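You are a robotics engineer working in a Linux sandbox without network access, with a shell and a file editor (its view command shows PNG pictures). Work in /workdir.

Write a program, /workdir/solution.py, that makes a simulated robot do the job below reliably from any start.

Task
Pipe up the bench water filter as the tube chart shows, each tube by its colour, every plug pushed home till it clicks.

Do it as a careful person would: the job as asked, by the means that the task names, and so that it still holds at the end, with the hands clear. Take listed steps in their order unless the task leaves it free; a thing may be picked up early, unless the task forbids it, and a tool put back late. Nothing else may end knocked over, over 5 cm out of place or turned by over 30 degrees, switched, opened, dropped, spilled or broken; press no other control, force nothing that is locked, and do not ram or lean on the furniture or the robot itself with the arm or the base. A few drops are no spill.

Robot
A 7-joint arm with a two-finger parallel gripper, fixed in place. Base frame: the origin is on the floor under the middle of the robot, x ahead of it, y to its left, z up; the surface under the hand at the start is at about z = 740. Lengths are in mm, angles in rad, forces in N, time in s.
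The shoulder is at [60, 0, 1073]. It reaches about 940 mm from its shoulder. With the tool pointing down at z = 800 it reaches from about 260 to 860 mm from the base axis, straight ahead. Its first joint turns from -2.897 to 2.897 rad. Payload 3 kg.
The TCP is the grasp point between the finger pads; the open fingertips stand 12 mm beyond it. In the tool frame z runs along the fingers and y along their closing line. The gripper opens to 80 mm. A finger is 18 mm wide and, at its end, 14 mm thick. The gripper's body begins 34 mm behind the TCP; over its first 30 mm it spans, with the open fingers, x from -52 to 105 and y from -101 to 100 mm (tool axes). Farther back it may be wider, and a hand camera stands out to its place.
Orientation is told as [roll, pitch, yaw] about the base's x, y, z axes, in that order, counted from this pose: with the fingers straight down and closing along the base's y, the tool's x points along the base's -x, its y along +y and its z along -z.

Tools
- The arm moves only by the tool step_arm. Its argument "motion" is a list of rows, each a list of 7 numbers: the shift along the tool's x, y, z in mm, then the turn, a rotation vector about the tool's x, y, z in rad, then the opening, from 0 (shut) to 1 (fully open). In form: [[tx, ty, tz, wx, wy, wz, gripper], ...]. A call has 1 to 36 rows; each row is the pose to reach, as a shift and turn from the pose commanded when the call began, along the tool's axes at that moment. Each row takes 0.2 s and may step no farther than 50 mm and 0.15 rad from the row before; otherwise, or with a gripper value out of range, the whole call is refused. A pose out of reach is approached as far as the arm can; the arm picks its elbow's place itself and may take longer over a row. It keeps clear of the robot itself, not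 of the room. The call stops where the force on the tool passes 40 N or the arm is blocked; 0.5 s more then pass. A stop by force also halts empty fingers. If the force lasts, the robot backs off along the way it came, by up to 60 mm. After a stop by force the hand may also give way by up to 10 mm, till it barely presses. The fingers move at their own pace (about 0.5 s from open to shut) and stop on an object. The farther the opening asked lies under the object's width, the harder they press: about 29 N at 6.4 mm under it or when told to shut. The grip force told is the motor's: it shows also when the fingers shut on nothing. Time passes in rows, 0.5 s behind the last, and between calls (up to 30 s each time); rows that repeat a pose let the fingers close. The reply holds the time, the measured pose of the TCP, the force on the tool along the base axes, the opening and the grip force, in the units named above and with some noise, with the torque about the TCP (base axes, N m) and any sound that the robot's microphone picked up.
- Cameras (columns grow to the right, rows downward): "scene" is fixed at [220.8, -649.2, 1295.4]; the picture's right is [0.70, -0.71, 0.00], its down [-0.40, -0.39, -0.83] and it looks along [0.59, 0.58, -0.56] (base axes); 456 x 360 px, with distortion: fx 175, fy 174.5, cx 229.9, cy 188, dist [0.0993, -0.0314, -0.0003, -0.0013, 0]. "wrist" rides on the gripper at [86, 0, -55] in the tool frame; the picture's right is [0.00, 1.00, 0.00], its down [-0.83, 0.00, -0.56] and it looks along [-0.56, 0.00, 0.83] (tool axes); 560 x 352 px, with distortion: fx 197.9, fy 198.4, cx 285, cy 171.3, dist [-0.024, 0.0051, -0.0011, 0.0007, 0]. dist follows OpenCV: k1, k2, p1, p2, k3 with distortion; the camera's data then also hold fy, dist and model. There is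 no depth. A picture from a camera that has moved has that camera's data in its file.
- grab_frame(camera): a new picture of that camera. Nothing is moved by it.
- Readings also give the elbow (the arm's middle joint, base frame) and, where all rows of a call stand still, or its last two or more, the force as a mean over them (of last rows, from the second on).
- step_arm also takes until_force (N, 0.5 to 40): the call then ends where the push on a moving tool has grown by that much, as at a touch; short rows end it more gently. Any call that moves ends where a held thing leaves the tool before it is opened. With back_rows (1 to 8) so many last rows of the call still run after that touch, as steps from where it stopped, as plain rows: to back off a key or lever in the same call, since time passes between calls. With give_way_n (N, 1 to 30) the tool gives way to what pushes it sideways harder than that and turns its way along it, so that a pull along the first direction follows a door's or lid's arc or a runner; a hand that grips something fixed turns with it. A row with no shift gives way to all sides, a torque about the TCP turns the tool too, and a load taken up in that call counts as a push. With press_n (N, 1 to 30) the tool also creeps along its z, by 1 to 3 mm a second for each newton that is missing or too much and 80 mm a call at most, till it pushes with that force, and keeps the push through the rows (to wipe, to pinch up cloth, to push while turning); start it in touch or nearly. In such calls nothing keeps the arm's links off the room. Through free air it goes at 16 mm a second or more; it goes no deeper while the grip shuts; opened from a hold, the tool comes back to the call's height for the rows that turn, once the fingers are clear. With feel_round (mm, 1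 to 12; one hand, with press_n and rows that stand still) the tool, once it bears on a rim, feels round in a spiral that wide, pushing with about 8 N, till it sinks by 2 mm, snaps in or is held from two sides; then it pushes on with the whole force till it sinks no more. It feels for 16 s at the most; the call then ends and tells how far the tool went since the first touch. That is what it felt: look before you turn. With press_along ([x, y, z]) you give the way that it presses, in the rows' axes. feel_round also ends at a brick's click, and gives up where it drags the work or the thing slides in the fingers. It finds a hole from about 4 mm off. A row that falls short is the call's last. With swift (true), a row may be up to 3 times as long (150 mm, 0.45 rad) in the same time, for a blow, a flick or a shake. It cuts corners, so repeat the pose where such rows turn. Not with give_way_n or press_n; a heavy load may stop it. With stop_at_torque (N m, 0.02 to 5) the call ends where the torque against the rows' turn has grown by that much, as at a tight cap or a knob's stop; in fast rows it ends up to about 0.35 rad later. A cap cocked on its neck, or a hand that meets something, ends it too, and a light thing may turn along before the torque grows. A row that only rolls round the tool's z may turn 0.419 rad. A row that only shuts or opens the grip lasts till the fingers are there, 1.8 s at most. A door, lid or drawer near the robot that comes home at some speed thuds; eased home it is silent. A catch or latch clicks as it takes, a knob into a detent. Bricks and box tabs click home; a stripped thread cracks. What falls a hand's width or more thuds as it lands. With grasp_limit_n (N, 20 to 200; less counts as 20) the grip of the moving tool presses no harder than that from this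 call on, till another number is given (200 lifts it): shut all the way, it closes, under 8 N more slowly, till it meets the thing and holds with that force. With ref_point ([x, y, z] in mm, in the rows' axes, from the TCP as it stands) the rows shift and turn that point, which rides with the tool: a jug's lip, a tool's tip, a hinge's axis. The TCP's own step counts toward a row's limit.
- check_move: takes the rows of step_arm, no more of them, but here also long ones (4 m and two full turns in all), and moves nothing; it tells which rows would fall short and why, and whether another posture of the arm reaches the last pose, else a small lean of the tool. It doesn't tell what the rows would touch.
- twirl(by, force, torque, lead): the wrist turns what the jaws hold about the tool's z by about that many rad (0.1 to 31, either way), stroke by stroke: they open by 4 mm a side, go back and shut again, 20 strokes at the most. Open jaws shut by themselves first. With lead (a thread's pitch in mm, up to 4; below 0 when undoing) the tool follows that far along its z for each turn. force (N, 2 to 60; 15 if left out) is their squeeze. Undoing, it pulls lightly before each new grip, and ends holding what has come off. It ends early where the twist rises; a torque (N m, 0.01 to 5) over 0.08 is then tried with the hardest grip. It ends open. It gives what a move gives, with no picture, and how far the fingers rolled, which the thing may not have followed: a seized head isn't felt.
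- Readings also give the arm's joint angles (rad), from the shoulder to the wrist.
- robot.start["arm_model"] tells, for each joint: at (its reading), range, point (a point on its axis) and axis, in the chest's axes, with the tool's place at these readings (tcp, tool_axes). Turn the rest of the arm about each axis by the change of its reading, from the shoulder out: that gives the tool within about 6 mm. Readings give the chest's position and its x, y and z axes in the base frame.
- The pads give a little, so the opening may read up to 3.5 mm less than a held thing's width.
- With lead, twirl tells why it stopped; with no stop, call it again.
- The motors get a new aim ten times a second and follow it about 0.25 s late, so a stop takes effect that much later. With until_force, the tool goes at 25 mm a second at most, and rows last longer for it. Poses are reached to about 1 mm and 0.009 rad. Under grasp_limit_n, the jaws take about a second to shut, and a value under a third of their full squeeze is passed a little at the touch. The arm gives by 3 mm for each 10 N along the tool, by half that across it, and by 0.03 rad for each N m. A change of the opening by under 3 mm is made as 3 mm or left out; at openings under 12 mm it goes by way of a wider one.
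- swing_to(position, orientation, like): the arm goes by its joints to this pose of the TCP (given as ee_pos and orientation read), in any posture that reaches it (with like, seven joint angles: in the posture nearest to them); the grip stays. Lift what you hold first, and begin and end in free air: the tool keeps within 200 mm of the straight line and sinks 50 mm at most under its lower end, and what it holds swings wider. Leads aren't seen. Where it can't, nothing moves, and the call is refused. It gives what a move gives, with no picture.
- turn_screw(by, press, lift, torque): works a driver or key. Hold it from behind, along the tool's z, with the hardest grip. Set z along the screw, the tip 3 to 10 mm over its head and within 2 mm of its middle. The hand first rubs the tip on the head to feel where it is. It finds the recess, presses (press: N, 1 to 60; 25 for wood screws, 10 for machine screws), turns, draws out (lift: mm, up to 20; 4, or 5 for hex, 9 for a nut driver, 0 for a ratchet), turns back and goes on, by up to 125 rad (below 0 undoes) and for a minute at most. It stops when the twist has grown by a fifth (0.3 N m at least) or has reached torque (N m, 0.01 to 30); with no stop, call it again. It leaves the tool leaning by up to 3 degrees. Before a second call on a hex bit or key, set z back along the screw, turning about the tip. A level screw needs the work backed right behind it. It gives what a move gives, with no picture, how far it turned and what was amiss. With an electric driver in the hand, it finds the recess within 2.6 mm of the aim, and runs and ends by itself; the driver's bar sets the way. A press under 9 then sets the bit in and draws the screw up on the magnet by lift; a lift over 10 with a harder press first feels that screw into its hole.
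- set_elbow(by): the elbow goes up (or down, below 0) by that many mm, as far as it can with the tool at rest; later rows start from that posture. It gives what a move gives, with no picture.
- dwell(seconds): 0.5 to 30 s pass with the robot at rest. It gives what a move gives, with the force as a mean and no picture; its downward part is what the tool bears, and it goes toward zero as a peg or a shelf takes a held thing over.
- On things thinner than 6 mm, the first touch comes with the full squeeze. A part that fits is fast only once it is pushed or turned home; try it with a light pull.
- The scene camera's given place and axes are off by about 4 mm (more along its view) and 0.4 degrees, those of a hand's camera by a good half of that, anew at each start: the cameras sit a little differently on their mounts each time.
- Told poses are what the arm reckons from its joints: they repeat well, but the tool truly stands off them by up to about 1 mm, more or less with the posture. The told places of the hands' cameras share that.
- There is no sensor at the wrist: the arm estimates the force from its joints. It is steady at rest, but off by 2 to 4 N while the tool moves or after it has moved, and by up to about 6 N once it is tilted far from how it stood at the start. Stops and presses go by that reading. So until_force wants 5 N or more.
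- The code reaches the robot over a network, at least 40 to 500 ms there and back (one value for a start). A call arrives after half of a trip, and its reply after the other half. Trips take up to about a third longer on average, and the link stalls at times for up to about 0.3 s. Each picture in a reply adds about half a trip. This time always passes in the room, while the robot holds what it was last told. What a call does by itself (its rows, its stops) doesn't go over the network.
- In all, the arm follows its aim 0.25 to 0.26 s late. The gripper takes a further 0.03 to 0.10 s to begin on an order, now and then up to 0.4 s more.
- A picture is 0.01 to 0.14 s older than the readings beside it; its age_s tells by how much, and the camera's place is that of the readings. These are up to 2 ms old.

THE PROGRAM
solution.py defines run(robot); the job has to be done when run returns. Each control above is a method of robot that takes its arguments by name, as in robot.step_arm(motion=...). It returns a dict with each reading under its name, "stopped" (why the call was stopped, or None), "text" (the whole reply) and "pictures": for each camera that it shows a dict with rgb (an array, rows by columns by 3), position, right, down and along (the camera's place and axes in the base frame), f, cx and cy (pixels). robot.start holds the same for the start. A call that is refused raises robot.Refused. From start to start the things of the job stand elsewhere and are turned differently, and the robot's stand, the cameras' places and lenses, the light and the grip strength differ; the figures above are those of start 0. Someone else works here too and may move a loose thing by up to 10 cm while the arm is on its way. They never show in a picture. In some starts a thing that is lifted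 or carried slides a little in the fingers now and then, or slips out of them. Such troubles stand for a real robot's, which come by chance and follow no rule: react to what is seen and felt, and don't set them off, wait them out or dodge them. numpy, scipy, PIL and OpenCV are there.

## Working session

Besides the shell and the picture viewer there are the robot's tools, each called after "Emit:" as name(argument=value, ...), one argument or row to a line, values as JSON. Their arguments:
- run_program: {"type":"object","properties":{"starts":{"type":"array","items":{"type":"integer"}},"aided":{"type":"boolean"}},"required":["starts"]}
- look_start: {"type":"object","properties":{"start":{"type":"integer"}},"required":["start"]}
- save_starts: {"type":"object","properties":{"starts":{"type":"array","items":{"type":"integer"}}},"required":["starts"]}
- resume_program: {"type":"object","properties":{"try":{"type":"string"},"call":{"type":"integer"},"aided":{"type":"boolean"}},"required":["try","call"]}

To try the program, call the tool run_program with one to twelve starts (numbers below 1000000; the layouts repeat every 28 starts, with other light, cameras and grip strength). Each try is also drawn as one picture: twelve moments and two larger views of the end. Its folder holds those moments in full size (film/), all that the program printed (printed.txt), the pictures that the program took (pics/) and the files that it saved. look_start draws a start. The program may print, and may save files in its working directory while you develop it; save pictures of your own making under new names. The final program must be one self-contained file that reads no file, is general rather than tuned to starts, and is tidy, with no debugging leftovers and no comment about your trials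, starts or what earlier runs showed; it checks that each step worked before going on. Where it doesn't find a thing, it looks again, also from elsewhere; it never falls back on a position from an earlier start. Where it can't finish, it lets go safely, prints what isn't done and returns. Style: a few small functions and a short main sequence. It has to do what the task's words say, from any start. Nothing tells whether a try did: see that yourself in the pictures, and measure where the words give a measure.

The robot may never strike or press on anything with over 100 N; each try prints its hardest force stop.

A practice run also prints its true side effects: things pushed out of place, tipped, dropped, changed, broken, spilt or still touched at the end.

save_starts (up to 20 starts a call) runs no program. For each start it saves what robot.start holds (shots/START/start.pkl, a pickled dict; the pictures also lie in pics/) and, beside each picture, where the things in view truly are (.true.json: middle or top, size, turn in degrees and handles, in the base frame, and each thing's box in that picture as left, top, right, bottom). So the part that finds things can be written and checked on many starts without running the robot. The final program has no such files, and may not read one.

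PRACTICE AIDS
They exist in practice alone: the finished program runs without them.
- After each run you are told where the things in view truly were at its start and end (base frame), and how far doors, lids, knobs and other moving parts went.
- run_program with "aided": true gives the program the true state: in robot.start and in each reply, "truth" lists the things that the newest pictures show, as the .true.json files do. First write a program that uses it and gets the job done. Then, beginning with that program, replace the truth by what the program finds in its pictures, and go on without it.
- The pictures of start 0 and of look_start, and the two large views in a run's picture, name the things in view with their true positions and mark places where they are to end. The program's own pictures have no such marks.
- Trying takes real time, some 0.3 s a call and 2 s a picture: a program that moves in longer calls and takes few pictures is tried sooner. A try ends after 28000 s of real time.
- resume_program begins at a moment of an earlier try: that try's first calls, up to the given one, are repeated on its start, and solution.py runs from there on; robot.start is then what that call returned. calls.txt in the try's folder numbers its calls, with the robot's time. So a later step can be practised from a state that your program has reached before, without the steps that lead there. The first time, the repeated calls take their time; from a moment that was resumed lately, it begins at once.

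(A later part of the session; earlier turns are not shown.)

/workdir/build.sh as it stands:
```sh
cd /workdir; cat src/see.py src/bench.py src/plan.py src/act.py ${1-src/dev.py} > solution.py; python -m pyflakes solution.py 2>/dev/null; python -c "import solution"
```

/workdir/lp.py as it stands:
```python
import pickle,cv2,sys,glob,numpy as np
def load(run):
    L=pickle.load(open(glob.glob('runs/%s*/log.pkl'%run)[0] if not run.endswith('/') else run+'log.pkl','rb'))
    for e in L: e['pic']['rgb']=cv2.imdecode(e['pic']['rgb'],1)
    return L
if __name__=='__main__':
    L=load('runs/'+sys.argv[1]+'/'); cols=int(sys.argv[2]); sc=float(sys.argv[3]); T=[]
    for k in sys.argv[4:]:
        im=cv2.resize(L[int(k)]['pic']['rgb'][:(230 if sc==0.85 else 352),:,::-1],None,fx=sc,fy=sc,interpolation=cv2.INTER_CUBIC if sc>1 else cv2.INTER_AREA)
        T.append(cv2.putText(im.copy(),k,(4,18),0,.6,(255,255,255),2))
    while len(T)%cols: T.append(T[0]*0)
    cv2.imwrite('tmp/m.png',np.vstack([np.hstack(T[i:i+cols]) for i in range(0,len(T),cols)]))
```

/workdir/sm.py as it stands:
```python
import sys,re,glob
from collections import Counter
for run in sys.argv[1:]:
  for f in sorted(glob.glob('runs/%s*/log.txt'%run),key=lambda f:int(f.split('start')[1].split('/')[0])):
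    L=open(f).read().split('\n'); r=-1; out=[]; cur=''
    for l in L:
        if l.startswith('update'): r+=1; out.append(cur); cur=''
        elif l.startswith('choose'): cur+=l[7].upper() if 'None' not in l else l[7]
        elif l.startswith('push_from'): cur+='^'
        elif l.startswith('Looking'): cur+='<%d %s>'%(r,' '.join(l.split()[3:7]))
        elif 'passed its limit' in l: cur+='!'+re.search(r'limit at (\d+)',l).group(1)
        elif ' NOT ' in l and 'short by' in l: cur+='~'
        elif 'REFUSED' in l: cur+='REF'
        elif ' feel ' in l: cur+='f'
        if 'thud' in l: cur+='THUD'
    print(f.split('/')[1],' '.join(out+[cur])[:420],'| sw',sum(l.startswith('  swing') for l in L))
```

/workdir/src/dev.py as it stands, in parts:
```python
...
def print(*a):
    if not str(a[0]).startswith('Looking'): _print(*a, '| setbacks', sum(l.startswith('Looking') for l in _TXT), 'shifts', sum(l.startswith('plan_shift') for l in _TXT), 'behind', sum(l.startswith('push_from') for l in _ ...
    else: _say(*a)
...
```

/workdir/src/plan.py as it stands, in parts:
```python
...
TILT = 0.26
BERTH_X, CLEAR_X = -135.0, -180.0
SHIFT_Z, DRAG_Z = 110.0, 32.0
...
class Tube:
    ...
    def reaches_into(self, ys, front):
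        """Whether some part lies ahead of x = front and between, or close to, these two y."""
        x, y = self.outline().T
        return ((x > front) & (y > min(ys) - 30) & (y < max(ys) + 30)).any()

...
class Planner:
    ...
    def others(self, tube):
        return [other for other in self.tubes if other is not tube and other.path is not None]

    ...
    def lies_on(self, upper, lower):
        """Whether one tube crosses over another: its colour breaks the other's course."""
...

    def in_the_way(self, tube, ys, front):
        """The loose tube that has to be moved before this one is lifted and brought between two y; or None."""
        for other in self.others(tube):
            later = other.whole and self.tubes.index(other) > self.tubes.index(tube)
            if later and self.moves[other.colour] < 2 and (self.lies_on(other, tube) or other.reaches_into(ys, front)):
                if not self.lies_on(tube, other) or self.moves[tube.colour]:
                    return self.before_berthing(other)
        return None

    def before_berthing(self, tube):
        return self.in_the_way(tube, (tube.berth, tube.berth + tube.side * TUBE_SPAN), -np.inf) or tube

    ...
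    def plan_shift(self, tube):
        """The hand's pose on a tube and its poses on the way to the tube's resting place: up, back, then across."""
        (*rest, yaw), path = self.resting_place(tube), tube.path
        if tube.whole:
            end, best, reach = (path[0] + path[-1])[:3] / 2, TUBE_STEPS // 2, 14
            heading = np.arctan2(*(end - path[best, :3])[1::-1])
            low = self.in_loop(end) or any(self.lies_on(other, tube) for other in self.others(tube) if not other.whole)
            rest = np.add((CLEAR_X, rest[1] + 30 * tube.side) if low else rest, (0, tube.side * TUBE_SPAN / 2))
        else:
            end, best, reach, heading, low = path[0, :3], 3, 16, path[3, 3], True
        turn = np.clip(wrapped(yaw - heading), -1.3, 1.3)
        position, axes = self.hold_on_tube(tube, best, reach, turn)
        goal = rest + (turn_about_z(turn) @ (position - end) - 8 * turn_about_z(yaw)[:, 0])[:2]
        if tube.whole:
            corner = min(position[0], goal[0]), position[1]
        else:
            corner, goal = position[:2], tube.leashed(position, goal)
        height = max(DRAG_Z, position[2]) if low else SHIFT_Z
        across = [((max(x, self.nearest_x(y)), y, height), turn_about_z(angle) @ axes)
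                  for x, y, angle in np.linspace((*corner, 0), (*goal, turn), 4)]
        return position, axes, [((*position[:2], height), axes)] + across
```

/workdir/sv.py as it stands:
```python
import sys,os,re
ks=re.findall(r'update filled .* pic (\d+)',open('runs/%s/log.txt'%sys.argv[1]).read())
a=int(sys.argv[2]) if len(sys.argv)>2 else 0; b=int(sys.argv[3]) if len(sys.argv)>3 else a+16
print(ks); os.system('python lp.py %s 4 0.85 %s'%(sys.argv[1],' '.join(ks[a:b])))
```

```bash
cd /workdir && python sm.py 031 | cut -c1-330; grep -E "^(update|plan_shift|SETBACK|choose)" runs/031_start25/log.txt | cut -c1-200 | head -22; python sv.py 031_start25 0 12
```

```text
031_start20  r y y g G G Yf Yf R R Bf B  | sw 9
031_start21  r y G Gf Y Y Rf R B B  | sw 14
031_start22  r y G<2 plug slipped out or> G G Y Y r Rf R b B Bf  | sw 10
031_start23  r y Gf G Yf Y Rf Rf b B Bf  | sw 7
031_start24  r r y y G G Y Yf R R b Bf B  | sw 5
031_start25 ~ g r y y r g~<5 place is out of> g~<6 place is out of> g~<7 place is out of> gTHUD g g<10 fingers did not get> g<11 fingers did not get> g<12 fingers did not get> g bTHUD b g<16 green tube cannot be> g<17 green tube cannot be> g<18 green tube cannot be> g<19 green tube cannot be> g<20 green tube cannot be> g<21 gree
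031_start26  r y y G G Y Y R<7 plug slipped out or> R R B B  | sw 9
031_start27  b g r y G G Y Yf R R B B  | sw 7
update filled [] pic 8 g (-68,-44,9,-0.8) (-179,-128,10,-1.1) | y(under g) (-140,-58,8,0.1) (-140,34,8,0.0) | r (-125,175,8,0.7) (-194,260,9,0.7) | b (-65,-230,9,-0.6) (-121,-325,8,-0.6)
choose green(None)
plan_shift ([-215.13    1.74   13.5 ], [-255.53  -58.47  110.  ], 0.701, 1.649)
update filled [] pic 11 g (-123,-7,8,-0.2) (-146,-127,8,-0.3) | y(under g) (-136,-59,8,0.1) (-140,36,8,-0.0) | r (-125,174,8,0.7) (-194,260,9,0.7) | b (-65,-230,9,-0.6) (-121,-325,9,-0.6)
choose red(None)
plan_shift ([-232.76  115.62   13.5 ], [-253.41  360.51  110.  ], -0.066, -0.776)
update filled [] pic 14 g (-123,-7,8,-0.2) (-145,-127,8,-0.3) | y(under g) (-136,-59,7,0.1) (-140,36,8,-0.0) | r (-135,332,9,-0.0) (-152,451,9,0.1) | b (-65,-230,8,-0.6) (-120,-325,8,-0.6)
choose yellow(None)
plan_shift ([-215.53  -66.58   13.5 ], [-213.12  156.85  110.  ], 0.038, -0.051)
update filled [] pic 17 g(under y) (-155,18,11,-0.7) (-210,-55,9,-0.6) | y (-139,71,8,0.1) (-136,153,9,-0.1) | r (-135,331,9,-0.0) (-152,451,9,0.1) | b (-65,-230,9,-0.6) (-121,-325,8,-0.6)
choose yellow(None)
plan_shift ([-225.9   160.41   19.05], [-216.62  281.17  110.  ], -0.024, -0.058)
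update filled [] pic 20 g(under yr) (-183,129,12,-0.9) | y (-164,166,8,-0.1) (-135,273,9,-0.1) | r (-135,332,9,-0.0) (-152,451,9,0.1) | b (-65,-230,8,-0.6) (-121,-325,8,-0.6)
choose red(None)
plan_shift ([-271.96  379.17   13.5 ], [-259.88  415.5   110.  ], 1.860, 1.750)
update filled [] pic 23 g(under yr) (-183,129,12,-0.9) | y (-163,166,8,-0.1) (-135,273,8,-0.1) | r (-131,357,9,-0.1) (-149,501,8,0.3) | b (-65,-230,8,-0.6) (-121,-325,8,-0.6)
choose green(None)
plan_shift ([-300.42  172.92    0.04], [-253.74  -74.35  110.  ], 1.089, 1.994)
SETBACK in shift the place is out of reach
update filled [] pic 26 g(under y) (-183,129,12,-0.9) | y (-163,166,8,-0.1) (-135,273,8,-0.2) | r (-131,356,9,-0.1) (-150,499,9,0.2) | b (-65,-230,9,-0.6) (-121,-325,8,-0.6)
choose green(None)
plan_shift ([-294.26  188.3    13.5 ], [-238.81  -52.12  110.  ], 1.015, 2.315)
['8', '11', '14', '17', '20', '23', '26', '29', '32', '35', '38', '41', '44', '47', '50', '53', '56', '59', '62', '65', '68', '71', '74', '77', '80', '83', '86', '89', '92', '95', '98', '101', '104', '107', '110', '113']
```

View /workdir/tmp/m.png

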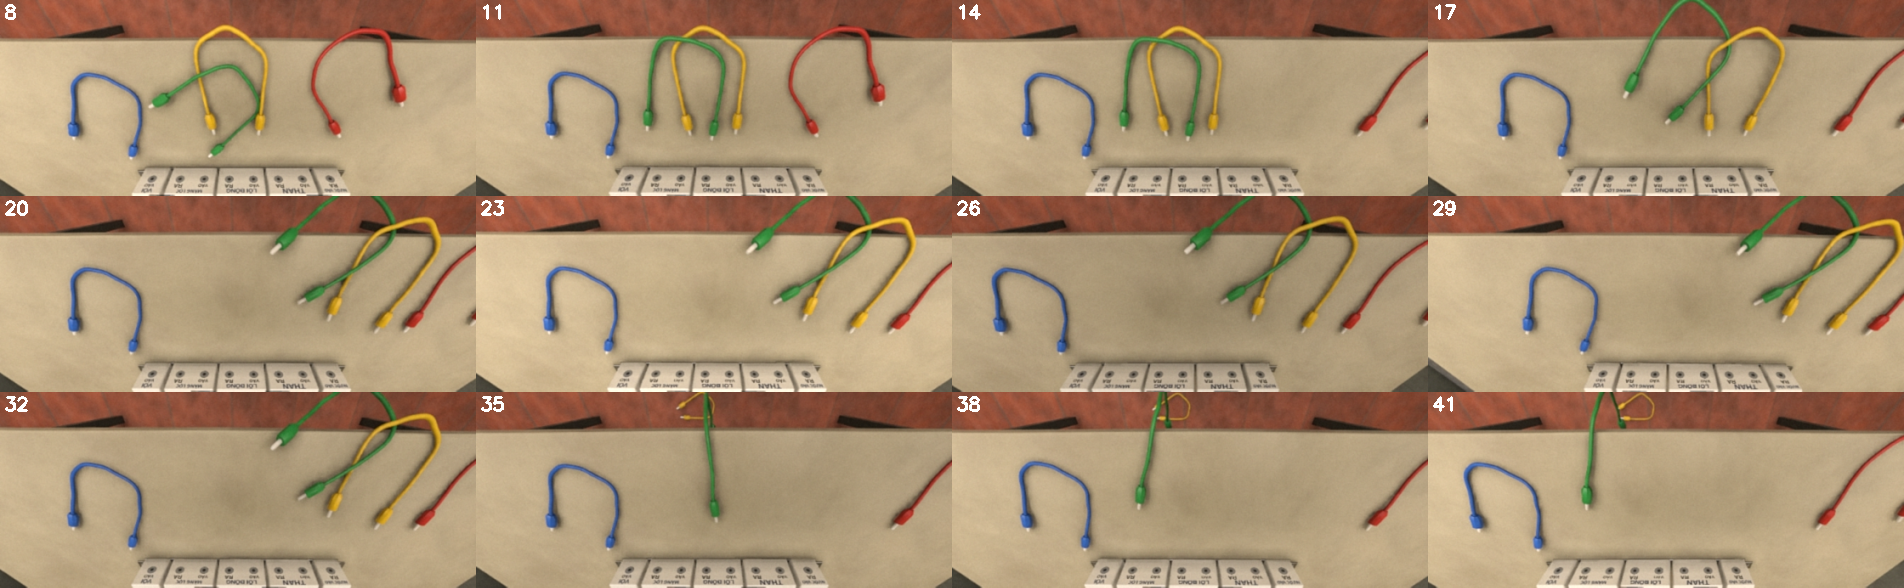

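```bash
cd /workdir && cat > t18.py <<'E'
import glob,re
last={}
for d in sorted(glob.glob('runs/0*_start*')):
    r,s=int(d[5:8]),int(d.split('start')[1])
    if r in range(23,31) or r<17: continue
    last[s%28]=d
for k in sorted(last):
    L=[l for l in open(last[k]+'/log.txt') if l.startswith('update filled')]
    l=L[0].split(' pic ')[1].split(' ',1)[1].strip()
    l=re.sub(r'\((-?\d+),(-?\d+),(-?\d+),(-?[\d.]+)\)',r'\1,\2',l)
    print(last[k][5:].replace('start',''),l)
E
python t18.py
```

```text
018_0 g -121,72 -156,-33 | y(under r) -64,119 -66,229 | r -136,190 -157,290 | b -153,-208 -118,-313
020_1 g -94,-69 -120,-130 | y(under g) -78,-103 -94,24 | r -152,81 -200,181 | b -63,-237 -117,-333
019_2 g -132,-41 -106,-148 | y(under r) -95,30 -65,136 | r -145,93 -154,192 | b -92,-214 -89,-324
018_3 g -96,-39 -82,-148 | y(under r) -67,36 -102,141 | r -163,97 -127,212 | b -111,-200 -133,-308
020_4 g(under y) -100,-26 -115,-140 | y -82,-54 -127,15 | r -153,172 -131,280 | b -132,-176 -126,-286
021_5 g -149,-13 -127,-121 | y -90,29 -106,138 | r -81,253 -34,353 | b 3,-364
020_6 g -98,48 -112,-61 | y -95,89 -104,198 | r -163,222 -100,313 | b -190,-95 -209,-203
021_7 g(under y) -138,61 -147,-48 | y -171,-87 -112,21 | r -163,194 -134,300 | b -122,-224 -94,-330
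021_8 g -94,-3 -79,-108 | y(under r) -103,98 -59,199 | r -176,92 -166,209 | b(under g) -57,-78 -66,-188
022_9 g -108,-13 -150,-115 | y(under r) -76,47 -100,155 | r -119,115 -106,206 | b -131,-231 -62,-317
022_10 g -114,-37 -139,-144 | y(under r) -81,31 -52,139 | r -111,110 -88,191 | b -56,-181 -74,-289
021_11 g -89,-36 -71,-136 | y(under g) -64,-87 -81,22 | r -104,237 -35,323 | b -151,-210 -111,-313
022_12 g(under y) -130,-32 -109,-139 | y -110,-64 -118,29 | r -102,227 -65,331 | b -65,-261 -5,-354
022_13 g -164,-54 -97,-89 | y -102,31 -60,133 | r -78,233 -58,341 | b(under g) -109,-214 -132,-301
022_14 g -153,-12 -111,-114 | y -85,115 -57,222 | r -153,89 -210,183 | b -65,-189 -82,-298
022_15 g(under b) -76,-23 -70,-132 | y -120,35 -131,145 | r -101,236 -55,337 | b -155,-70 -203,-173
022_16 g(under y) -125,-35 -103,-143 | y -101,-67 -167,9 | r -151,184 -157,294 | b -88,-234 -54,-339
022_17 g(under y) -76,88 -72,-23 | y -124,-64 -116,24 | r -102,194 -51,292 | b -119,-221 -80,-324
022_18 g -105,-29 -95,-139 | y -108,16 -164,130 | r(under y) -60,95 -73,204 | b -121,-219 -92,-326
022_19 g -140,-25 -113,-131 | y(under r) -93,97 -56,200 | r -168,90 -221,187 | b -125,-182 -139,-291
031_20 g(under y) -149,106 -130,-9 | y -166,-40 -142,29 | r -131,223 -84,323 | b -91,-190 -141,-287
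031_21 g -84,-15 -103,-124 | y(under r) -50,21 -53,132 | r -149,71 -172,188 | b -127,-236 -70,-331
031_22 g -142,-10 -139,-120 | y(under r) -117,39 -162,155 | r -230,78 -164,219 | b -53,-232 -21,-337
031_23 g -91,-22 -91,-132 | y -91,38 -90,148 | r -60,217 -85,324 | b -121,-202 -71,-300
031_24 g -121,1 -140,-108 | y -108,34 -107,144 | r -121,216 -82,319 | b -59,-168 -86,-275
031_25 g -68,-44 -179,-128 | y(under g) -140,-58 -140,34 | r -125,175 -194,260 | b -65,-230 -121,-325
031_26 g(under y) -59,-16 -65,-126 | y -110,-78 -110,22 | r -164,80 -125,183 | b -71,-205 -108,-308
031_27 g -113,90 -160,-4 | y(under g) -65,41 -67,151 | r -147,176 -140,286 | b -80,-119 -55,-226
```

```bash
cd /workdir && for r in 020_start1 021_start11 031_start27 022_start13 022_start18; do echo == $r; grep -E "^(update|SETBACK|choose)" runs/$r/log.txt | sed -E 's/\((-?[0-9]+),(-?[0-9]+),(-?[0-9]+),(-?[0-9.]+)( B)?\)/\1,\2\5/g; s/update filled //; s/pic [0-9]+ //; s/choose (.)[a-z]+\(None\)/  -> shift \1/; s/choose (.)[a-z]+\(.*/  -> CONNECT \1/' | awk '/^\[/{printf "\n%s",$0;next}{printf "%s",$0}' | head -8 | cut -c1-170; done
```

```text
== 020_start1

[] g -94,-69 -120,-130 | y(under g) -78,-103 -94,24 | r -152,81 -200,181 | b -63,-237 -117,-333  -> shift r
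[] g -93,-69 -120,-130 | y(under g) -78,-103 -94,24 | r -136,300 -140,432 | b -62,-237 -117,-332  -> CONNECT gSETBACK in carry the plug slipped out or its tube is caught
[] g -89,-51 -119,-130 | y(under g) -78,-102 -94,24 | r -136,300 -140,432 | b -63,-237 -117,-332  -> CONNECT gSETBACK in carry the plug slipped out or its tube is caught
[] g -86,-35 -119,-130 | y(under g) -78,-102 -94,24 | r -136,300 -140,432 | b -63,-236 -117,-332  -> CONNECT g
[2] g -207,-83 | y -85,-91 -71,35 | r -136,300 -140,432 | b -63,-236 -117,-332  -> CONNECT g
[2, 5] y(under g) -83,-91 -67,36 B | r -136,300 -140,432 | b -63,-237 -117,-332  -> shift y
[2, 5] y -193,134 -189,296 | r(under y) -136,305 -140,431 | b -63,-236 -117,-332  -> CONNECT y
== 021_start11

[] g -89,-36 -71,-136 | y(under g) -64,-87 -81,22 | r -104,237 -35,323 | b -151,-210 -111,-313  -> CONNECT gSETBACK in carry the plug slipped out or its tube is caught
[] g -87,-30 -70,-136 | y(under g) -63,-87 -81,22 | r -103,238 -36,324 | b -150,-210 -111,-313  -> CONNECT g
[2] g -168,-85 | y -81,-69 -52,39 | r -103,237 -35,324 | b -150,-210 -111,-313  -> CONNECT g
[2, 5] y(under g) -80,-69 B -51,39 B | r -103,237 -34,324 | b -151,-210 -111,-313  -> shift r
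[2, 5] y(under g) -80,-69 B -51,39 B | r -134,297 -136,433 | b -151,-210 -111,-313  -> shift y
[2, 5] y -192,144 -192,296 | r(under y) -133,302 -136,434 | b -150,-210 -111,-314  -> CONNECT y
[2, 4, 5] y -176,140 | r -133,302 -137,433 | b -151,-210 -111,-313  -> CONNECT y
== 031_start27

[] g -113,90 -160,-4 | y(under g) -65,41 -67,151 | r -147,176 -140,286 | b -80,-119 -55,-226  -> shift b
[] g -113,91 -160,-4 | y(under g) -65,41 -67,151 | r -147,176 -140,286 | b -136,-181 -122,-282  -> shift g
[] g -141,49 -125,-74 | y(under g) -65,41 -67,151 | r -147,176 -140,286 | b -136,-181 -123,-282  -> shift r
[] g -142,49 -125,-74 | y(under g) -65,41 -67,151 | r -138,311 -132,447 | b -136,-181 -123,-282  -> shift y
[] g -133,23 -124,-73 | y -139,130 -165,320 | r(under y) -123,342 -132,448 | b -136,-181 -122,-282  -> CONNECT g
[2] g -116,-65 | y -138,130 -165,320 | r(under y) -124,342 -132,448 | b -136,-181 -122,-282  -> CONNECT g
[2, 5] y -138,129 -165,320 | r(under y) -123,342 -132,448 | b -136,-182 -122,-282  -> CONNECT y
== 022_start13

[] g -164,-54 -97,-89 | y -102,31 -60,133 | r -78,233 -58,341 | b(under g) -109,-214 -132,-301  -> shift r
[] g -164,-54 -97,-89 | y -102,31 -60,133 | r -146,304 -130,436 | b(under g) -109,-214 -132,-301  -> shift r
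[] g -164,-54 -97,-89 | y -102,31 -60,133 | r -159,341 -149,464 | b(under g) -108,-215 -132,-301  -> shift y
[] g -164,-54 -97,-89 | y -154,107 -146,290 | r -159,341 -149,464 | b(under g) -108,-215 -132,-301  -> shift y
[] g -165,-54 -97,-89 | y -138,133 -130,319 | r -159,341 -150,464 | b(under g) -109,-215 -132,-301  -> shift g
[] g -134,23 -149,-89 | y -139,133 -129,318 | r -159,341 -150,464 | b -108,-214 -132,-300  -> CONNECT g
[2] g -139,-69 | y -138,133 -130,318 | r -159,341 -150,464 | b -109,-214 -132,-301  -> CONNECT g
== 022_start18

[] g -105,-29 -95,-139 | y -108,16 -164,130 | r(under y) -60,95 -73,204 | b -121,-219 -92,-326  -> shift y
[] g -105,-29 -95,-139 | y -154,98 -112,191 | r(under y) -60,95 -72,204 | b -121,-220 -93,-326  -> shift r
[] g -105,-29 -95,-139 | y -194,315 -141,446 | r(under y) -149,313 -136,470 | b -121,-220 -92,-326  -> CONNECT g
[2] g -123,-67 | y -193,315 -141,446 | r(under y) -149,313 -136,470 | b -121,-219 -92,-326  -> CONNECT g
[2, 5] y -194,315 -141,446 | r(under y) -149,313 -136,470 | b -121,-219 -92,-326  -> CONNECT y
[2, 4, 5] y -180,164 | r(under y) -173,150 -142,336 | b -121,-220 -92,-326  -> CONNECT y
[1, 2, 4, 5] r -164,151 -142,334 | b -121,-219 -93,-326  -> CONNECT r
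```

```bash
cd /workdir && python - <<'E'
p=open('src/plan.py').read()
p=p.replace("BERTH_X, CLEAR_X = -135.0, -180.0","BERTH_X, CLEAR_X = -120.0, -180.0")
old=p[p.index("    def in_the_way"):p.index("    def before_berthing")]
new='''    def pinned(self, tube):
        """Whether moving a tube would hook one that lies on it, and that may yet be got off it in another way."""
        uppers = [other for other in self.others(tube) if other.free and self.lies_on(other, tube)]
        return any(self.moves[upper.colour] < (3 if upper.whole else 1) for upper in uppers)

    def in_the_way(self, tube, ys, front):
        """The loose tube that has to be moved before this one is lifted and brought between two y; or None."""
        for other in self.others(tube):
            later = other.whole and self.tubes.index(other) > self.tubes.index(tube)
            if later and self.moves[other.colour] < 2 and (self.lies_on(other, tube) or other.reaches_into(ys, front)):
                first = self.before_berthing(other)
                if not self.pinned(first):
                    return first
        return None

'''
p=p.replace(old,new)
p=p.replace("corner = min(position[0], goal[0]), position[1]","corner = goal[0], position[1]")
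open('src/plan.py','w').write(p)
E
sh build.sh; cat > st.py <<'E'
import sys,re,glob
for d in sorted(glob.glob('runs/%s*'%sys.argv[1])):
    print('==',d[5:]); n=0
    out=''
    for l in open(d+'/log.txt'):
        l=l.strip()
        if l.startswith('update'):
            n+=1
            if n>int(sys.argv[2]): break
            l=re.sub(r'\((-?\d+),(-?\d+),(-?\d+),(-?[\d.]+)( B)?\)',lambda m:'%s,%s%s'%(m[1],m[2],'B' if m[5] else ''),l)
            out+='\n'+re.sub(r'update filled (\[.*\]) pic \d+',lambda m:str(len(eval(m[1]))),l).replace('under ','<')
        elif l.startswith('choose'): out+='  -> '+(l[7] if 'None' in l else l[7].upper())
        elif l.startswith('SETBACK'): out+=' !'+l[11:40]
    print(out.strip())
E
```

```text
(no output)
```

Emit:
run_program(
  starts=[25,18,27,1,11,13],
  aided=true,
)

```text
start 25: the program ran to its end; ended at 1578 s after 729 calls; force stops 1, the hardest at 40 N; side effects: none; picture: runs/032_start25/film.png
truly, at the start (base frame, mm): red tube middle [240.0, 266.0, 744.0]; red tube plug middle [195.0, 365.0, 748.0], turned -6.0 degrees; red tube plug middle [305.0, 354.0, 748.0], turned -6.0 degrees; yellow tube middle [371.0, 137.0, 744.0]; yellow tube plug middle [403.0, 240.0, 748.0], turned -46.0 degrees; yellow tube plug middle [467.0, 175.0, 748.0], turned -37.0 degrees; green tube middle [412.0, 165.0, 746.0]; green tube plug middle [515.0, 224.0, 748.0], turned -89.0 degrees; green tube plug middle [495.0, 81.0, 749.0], turned -105.0 degrees; blue tube middle [569.0, 21.0, 744.0]; blue tube plug middle [647.0, 98.0, 748.0], turned -76.0 degrees; blue tube plug middle [675.0, -9.0, 748.0], turned -76.0 degrees
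truly, at the end (base frame, mm): red tube middle [368.0, 314.0, 777.0]; red tube plug middle [491.0, 317.0, 780.0], turned -45.0 degrees; yellow tube middle [408.0, 304.0, 777.0]; yellow tube plug middle [528.0, 278.0, 780.0], turned 134.0 degrees; green tube middle [446.0, 234.0, 770.0]; green tube plug middle [451.0, 356.0, 780.0], turned -44.0 degrees; green tube plug middle [568.0, 239.0, 780.0], turned -46.0 degrees; blue tube middle [546.0, 82.0, 756.0]; blue tube plug middle [607.0, 201.0, 780.0], turned -45.0 degrees; blue tube plug middle [652.0, 19.0, 748.0], turned -90.0 degrees; tube chart middle [805.0, 480.0, 903.0], turned -52.0 degrees
Not home: blue (port 8 from the left) | setbacks 12 shifts 29 behind 0

start 18: the program ran to its end; ended at 603 s after 297 calls; force stops 0; side effects: none; picture: runs/032_start18/film.png
truly, at the start (base frame, mm): red tube middle [278.0, 336.0, 744.0]; red tube plug middle [294.0, 444.0, 748.0], turned -39.0 degrees; red tube plug middle [380.0, 375.0, 748.0], turned -39.0 degrees; yellow tube middle [305.0, 220.0, 745.0]; yellow tube plug middle [276.0, 330.0, 749.0], turned -15.0 degrees; yellow tube plug middle [399.0, 288.0, 748.0], turned -26.0 degrees; green tube middle [418.0, 148.0, 744.0]; green tube plug middle [436.0, 256.0, 748.0], turned -40.0 degrees; green tube plug middle [521.0, 186.0, 748.0], turned -40.0 degrees; blue tube middle [558.0, 2.0, 744.0]; blue tube plug middle [557.0, 112.0, 748.0], turned -30.0 degrees; blue tube plug middle [652.0, 57.0, 748.0], turned -30.0 degrees
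truly, at the end (base frame, mm): red tube middle [332.0, 350.0, 773.0]; red tube plug middle [333.0, 474.0, 780.0], turned -45.0 degrees; red tube plug middle [455.0, 352.0, 780.0], turned -46.0 degrees; yellow tube middle [372.0, 308.0, 771.0]; yellow tube plug middle [378.0, 430.0, 780.0], turned -44.0 degrees; yellow tube plug middle [493.0, 314.0, 780.0], turned -46.0 degrees; green tube middle [411.0, 270.0, 768.0]; green tube plug middle [416.0, 392.0, 780.0], turned -45.0 degrees; green tube plug middle [533.0, 274.0, 780.0], turned -45.0 degrees; blue tube middle [526.0, 147.0, 770.0]; blue tube plug middle [571.0, 236.0, 780.0], turned -46.0 degrees; blue tube plug middle [616.0, 192.0, 780.0], turned -45.0 degrees
All eight plugs have clicked home. | setbacks 0 shifts 4 behind 0

start 27: the program ran to its end; ended at 668 s after 310 calls; force stops 0; side effects: none; picture: runs/032_start27/film.png
truly, at the start (base frame, mm): red tube middle [227.0, 418.0, 744.0]; red tube plug middle [261.0, 522.0, 748.0], turned -48.0 degrees; red tube plug middle [334.0, 440.0, 748.0], turned -48.0 degrees; yellow tube middle [382.0, 373.0, 744.0]; yellow tube plug middle [408.0, 480.0, 748.0], turned -44.0 degrees; yellow tube plug middle [487.0, 404.0, 748.0], turned -44.0 degrees; green tube middle [349.0, 318.0, 746.0]; green tube plug middle [422.0, 397.0, 749.0], turned -73.0 degrees; green tube plug middle [455.0, 298.0, 748.0], turned -71.0 degrees; blue tube middle [584.0, 172.0, 744.0]; blue tube plug middle [586.0, 282.0, 748.0], turned -31.0 degrees; blue tube plug middle [680.0, 224.0, 748.0], turned -31.0 degrees
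truly, at the end (base frame, mm): red tube middle [402.0, 421.0, 772.0]; red tube plug middle [403.0, 545.0, 780.0], turned -45.0 degrees; red tube plug middle [526.0, 423.0, 780.0], turned -46.0 degrees; yellow tube middle [442.0, 380.0, 770.0]; yellow tube plug middle [448.0, 501.0, 780.0], turned -45.0 degrees; yellow tube plug middle [564.0, 385.0, 780.0], turned -46.0 degrees; green tube middle [481.0, 341.0, 767.0]; green tube plug middle [486.0, 462.0, 780.0], turned -45.0 degrees; green tube plug middle [603.0, 345.0, 780.0], turned -46.0 degrees; blue tube middle [597.0, 218.0, 769.0]; blue tube plug middle [642.0, 307.0, 780.0], turned -45.0 degrees; blue tube plug middle [687.0, 262.0, 780.0], turned -45.0 degrees
All eight plugs have clicked home. | setbacks 0 shifts 5 behind 0

start 1: the program ran to its end; ended at 608 s after 291 calls; force stops 0; side effects: none; picture: runs/032_start1/film.png
truly, at the start (base frame, mm): red tube middle [342.0, 339.0, 744.0]; red tube plug middle [321.0, 446.0, 748.0], turned -19.0 degrees; red tube plug middle [425.0, 409.0, 748.0], turned -19.0 degrees; yellow tube middle [503.0, 296.0, 744.0]; yellow tube plug middle [511.0, 408.0, 748.0], turned -36.0 degrees; yellow tube plug middle [615.0, 328.0, 748.0], turned -46.0 degrees; green tube middle [510.0, 265.0, 746.0]; green tube plug middle [584.0, 333.0, 748.0], turned -76.0 degrees; green tube plug middle [605.0, 279.0, 748.0], turned -50.0 degrees; blue tube middle [647.0, 160.0, 744.0]; blue tube plug middle [724.0, 237.0, 748.0], turned -75.0 degrees; blue tube plug middle [752.0, 131.0, 748.0], turned -75.0 degrees
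truly, at the end (base frame, mm): red tube middle [438.0, 457.0, 773.0]; red tube plug middle [439.0, 581.0, 780.0], turned -45.0 degrees; red tube plug middle [561.0, 458.0, 780.0], turned -46.0 degrees; yellow tube middle [478.0, 415.0, 770.0]; yellow tube plug middle [484.0, 536.0, 780.0], turned -45.0 degrees; yellow tube plug middle [600.0, 420.0, 780.0], turned -45.0 degrees; green tube middle [517.0, 376.0, 767.0]; green tube plug middle [522.0, 498.0, 780.0], turned -44.0 degrees; green tube plug middle [639.0, 380.0, 780.0], turned -46.0 degrees; blue tube middle [632.0, 253.0, 769.0]; blue tube plug middle [677.0, 342.0, 780.0], turned -46.0 degrees; blue tube plug middle [722.0, 298.0, 780.0], turned -45.0 degrees
All eight plugs have clicked home. | setbacks 1 shifts 3 behind 0

start 11: the program ran to its end; ended at 548 s after 248 calls; force stops 0; side effects: none; picture: runs/032_start11/film.png
truly, at the start (base frame, mm): red tube middle [261.0, 373.0, 744.0]; red tube plug middle [348.0, 438.0, 748.0], turned -83.0 degrees; red tube plug middle [361.0, 329.0, 748.0], turned -83.0 degrees; yellow tube middle [512.0, 94.0, 744.0]; yellow tube plug middle [522.0, 204.0, 748.0], turned -36.0 degrees; yellow tube plug middle [611.0, 139.0, 748.0], turned -36.0 degrees; green tube middle [546.0, 49.0, 746.0]; green tube plug middle [557.0, 157.0, 748.0], turned -35.0 degrees; green tube plug middle [640.0, 100.0, 748.0], turned -31.0 degrees; blue tube middle [645.0, -117.0, 744.0]; blue tube plug middle [634.0, -8.0, 748.0], turned -24.0 degrees; blue tube plug middle [735.0, -53.0, 748.0], turned -24.0 degrees
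truly, at the end (base frame, mm): red tube middle [438.0, 244.0, 772.0]; red tube plug middle [439.0, 368.0, 780.0], turned -45.0 degrees; red tube plug middle [561.0, 246.0, 780.0], turned -45.0 degrees; yellow tube middle [478.0, 203.0, 770.0]; yellow tube plug middle [484.0, 324.0, 780.0], turned -45.0 degrees; yellow tube plug middle [599.0, 208.0, 780.0], turned -46.0 degrees; green tube middle [517.0, 164.0, 767.0]; green tube plug middle [522.0, 285.0, 780.0], turned -44.0 degrees; green tube plug middle [639.0, 168.0, 780.0], turned -45.0 degrees; blue tube middle [632.0, 41.0, 770.0]; blue tube plug middle [677.0, 130.0, 780.0], turned -46.0 degrees; blue tube plug middle [722.0, 86.0, 780.0], turned -45.0 degrees
All eight plugs have clicked home. | setbacks 0 shifts 2 behind 0

start 13: the program ran to its end; ended at 720 s after 293 calls; force stops 0; side effects: none; picture: runs/032_start13/film.png
truly, at the start (base frame, mm): red tube middle [235.0, 519.0, 744.0]; red tube plug middle [344.0, 528.0, 748.0], turned -55.0 degrees; yellow tube middle [363.0, 379.0, 744.0]; yellow tube plug middle [429.0, 467.0, 748.0], turned -68.0 degrees; yellow tube plug middle [471.0, 365.0, 748.0], turned -68.0 degrees; green tube middle [530.0, 191.0, 747.0]; green tube plug middle [470.0, 271.0, 748.0], turned 6.0 degrees; green tube plug middle [537.0, 293.0, 748.0], turned 26.0 degrees; blue tube middle [577.0, 107.0, 744.0]; blue tube plug middle [641.0, 186.0, 748.0], turned -71.0 degrees; blue tube plug middle [683.0, 111.0, 748.0], turned -59.0 degrees
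truly, at the end (base frame, mm): red tube middle [402.0, 421.0, 773.0]; red tube plug middle [404.0, 545.0, 780.0], turned -45.0 degrees; red tube plug middle [526.0, 423.0, 780.0], turned -45.0 degrees; yellow tube middle [442.0, 379.0, 770.0]; yellow tube plug middle [448.0, 500.0, 780.0], turned -45.0 degrees; yellow tube plug middle [564.0, 385.0, 780.0], turned -45.0 degrees; green tube middle [482.0, 340.0, 767.0]; green tube plug middle [487.0, 462.0, 780.0], turned -45.0 degrees; green tube plug middle [604.0, 345.0, 780.0], turned -46.0 degrees; blue tube middle [597.0, 218.0, 768.0]; blue tube plug middle [642.0, 307.0, 780.0], turned -45.0 degrees; blue tube plug middle [687.0, 262.0, 780.0], turned -44.0 degrees
All eight plugs have clicked home. | setbacks 0 shifts 4 behind 0
```

```bash
cd /workdir; python sm.py 032 | cut -c1-600; python st.py 032_start25 36 | cut -c1-150; python sv.py 032_start25 0 36 >/dev/null
```

```text
032_start1  r Gf Gf y Y Y R R<7 plug slipped out or> R b Bf B  | sw 4
032_start11 REF r G G y Y Y Rf R Bf B  | sw 7
032_start13  r r y g G Gf Yf Yf R Rf Bf Bf  | sw 10
032_start18 ~~ y y G G Y y Yf r R~~ Rf B B  | sw 17
032_start25 ~ r g G G y~<4 place is out of> y~<5 tube slipped out or>~ y~<6 place is out of> y y y y y y y y y y y<17 fingers did not get> y Y y<20 tube slipped out or>THUD y<21 tube slipped out or> y<22 tube slipped out or> y<23 tube slipped out or> y<24 tube slipped out or> y<25 tube slipped out or> y<26 tube slipped out or> y<27 tube slipped out or> r r y Yf Rf R b!40 Bf | sw 28
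032_start27  r r b g Gf G y Y Yf R R B Bf  | sw 9
== 032_start25
0 g -68,-44 -179,-128 | y(<g) -140,-58 -139,34 | r -125,174 -194,260 | b -65,-230 -121,-325  -> r
0 g -68,-44 -179,-128 | y(<g) -140,-58 -139,34 | r -122,322 -133,447 | b -65,-230 -121,-325  -> g
0 g -109,-7 -129,-125 | y(<g) -140,-59 -140,36 | r -123,321 -133,447 | b -65,-230 -121,-325  -> G
1 g -166,-86 | y(<g) -140,-59 -140,36 | r -123,322 -133,447 | b -65,-230 -121,-325  -> G
2 y -140,-59B -140,36B | r -123,322 -133,447 | b -66,-230 -121,-324  -> y !shift the place is out of rea
2 y -140,-59B -140,36B | r -123,322 -133,447 | b -66,-230 -121,-325  -> y !shift the tube slipped out or
2 y -141,-64B -148,38B | r -123,321 -132,448 | b -65,-230 -121,-325  -> y !shift the place is out of rea
2 y -141,-64B -147,38B | r -122,322 -133,447 | b -65,-230 -121,-325  -> y
2 y -151,110 | r -122,322 -133,447 | b -65,-230 -121,-325  -> y
2 y -109,156 | r -123,321 -133,446 | b -65,-230 -121,-325  -> y
2 y -99,178 | r -123,321 -134,447 | b -66,-230 -121,-325  -> y
2 y -94,227 | r -123,322 -133,447 | b -65,-230 -121,-325  -> y
2 y -101,238 | r -123,322 -133,447 | b -65,-230 -121,-325  -> y
2 y -125,311 | r -122,337 -133,447 | b -65,-230 -121,-325  -> y
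2 y -131,367 | r -116,400 -134,449 | b -65,-230 -121,-325  -> y
2 y -131,297 | r -116,399 -134,448 | b -65,-230 -121,-325  -> y
2 y -151,346 | r -116,399 -134,448 | b -65,-230 -121,-325  -> y
2 y -126,350 | r -115,400 -134,450 | b -65,-230 -121,-325  -> y !shift the fingers did not get
2 y -126,350 | r -115,400 -134,450 | b -65,-230 -121,-325  -> y
2 y -110,303 -184,255 | r -115,400 -134,449 | b -65,-230 -121,-325  -> Y
3 y  | r -115,400 -134,450 | b -65,-230 -121,-325  -> y !shift the tube slipped out or
3 y  | r -116,400 -134,450 | b -61,-232 -117,-330  -> y !shift the tube slipped out or
3 y  | r -116,400 -133,451 | b -61,-232 -118,-329  -> y !shift the tube slipped out or
3 y  | r -116,400 -134,449 | b -61,-232 -118,-330  -> y !shift the tube slipped out or
3 y  | r -116,400 -134,450 | b -61,-232 -118,-330  -> y !shift the tube slipped out or
3 y  | r -115,400 -134,451 | b -61,-232 -117,-330  -> y !shift the tube slipped out or
3 y  | r -115,400 -134,450 | b -61,-233 -117,-330  -> y !shift the tube slipped out or
3 y -150,5 | r -116,400 -134,450 | b -61,-232 -117,-330  -> y !shift the tube slipped out or
3 y(<r) -144,19B | r -115,400 -134,451 | b -61,-232 -118,-329  -> r
3 y(<r) -144,19 | r -127,327 -132,475 | b -61,-232 -118,-329  -> r
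3 y(<r) -144,19 | r -123,338 -122,488 | b -61,-232 -118,-330  -> y
3 y -161,5 | r -123,339 -121,489 | b -61,-232 -117,-330  -> Y
4 r -123,339 -122,489 | b -61,-232 -117,-330  -> R
5 r -139,183 | b -61,-232 -118,-330  -> R
6 b -61,-232 -118,-330  -> b
6 b -119,-207 -117,-315  -> B
```

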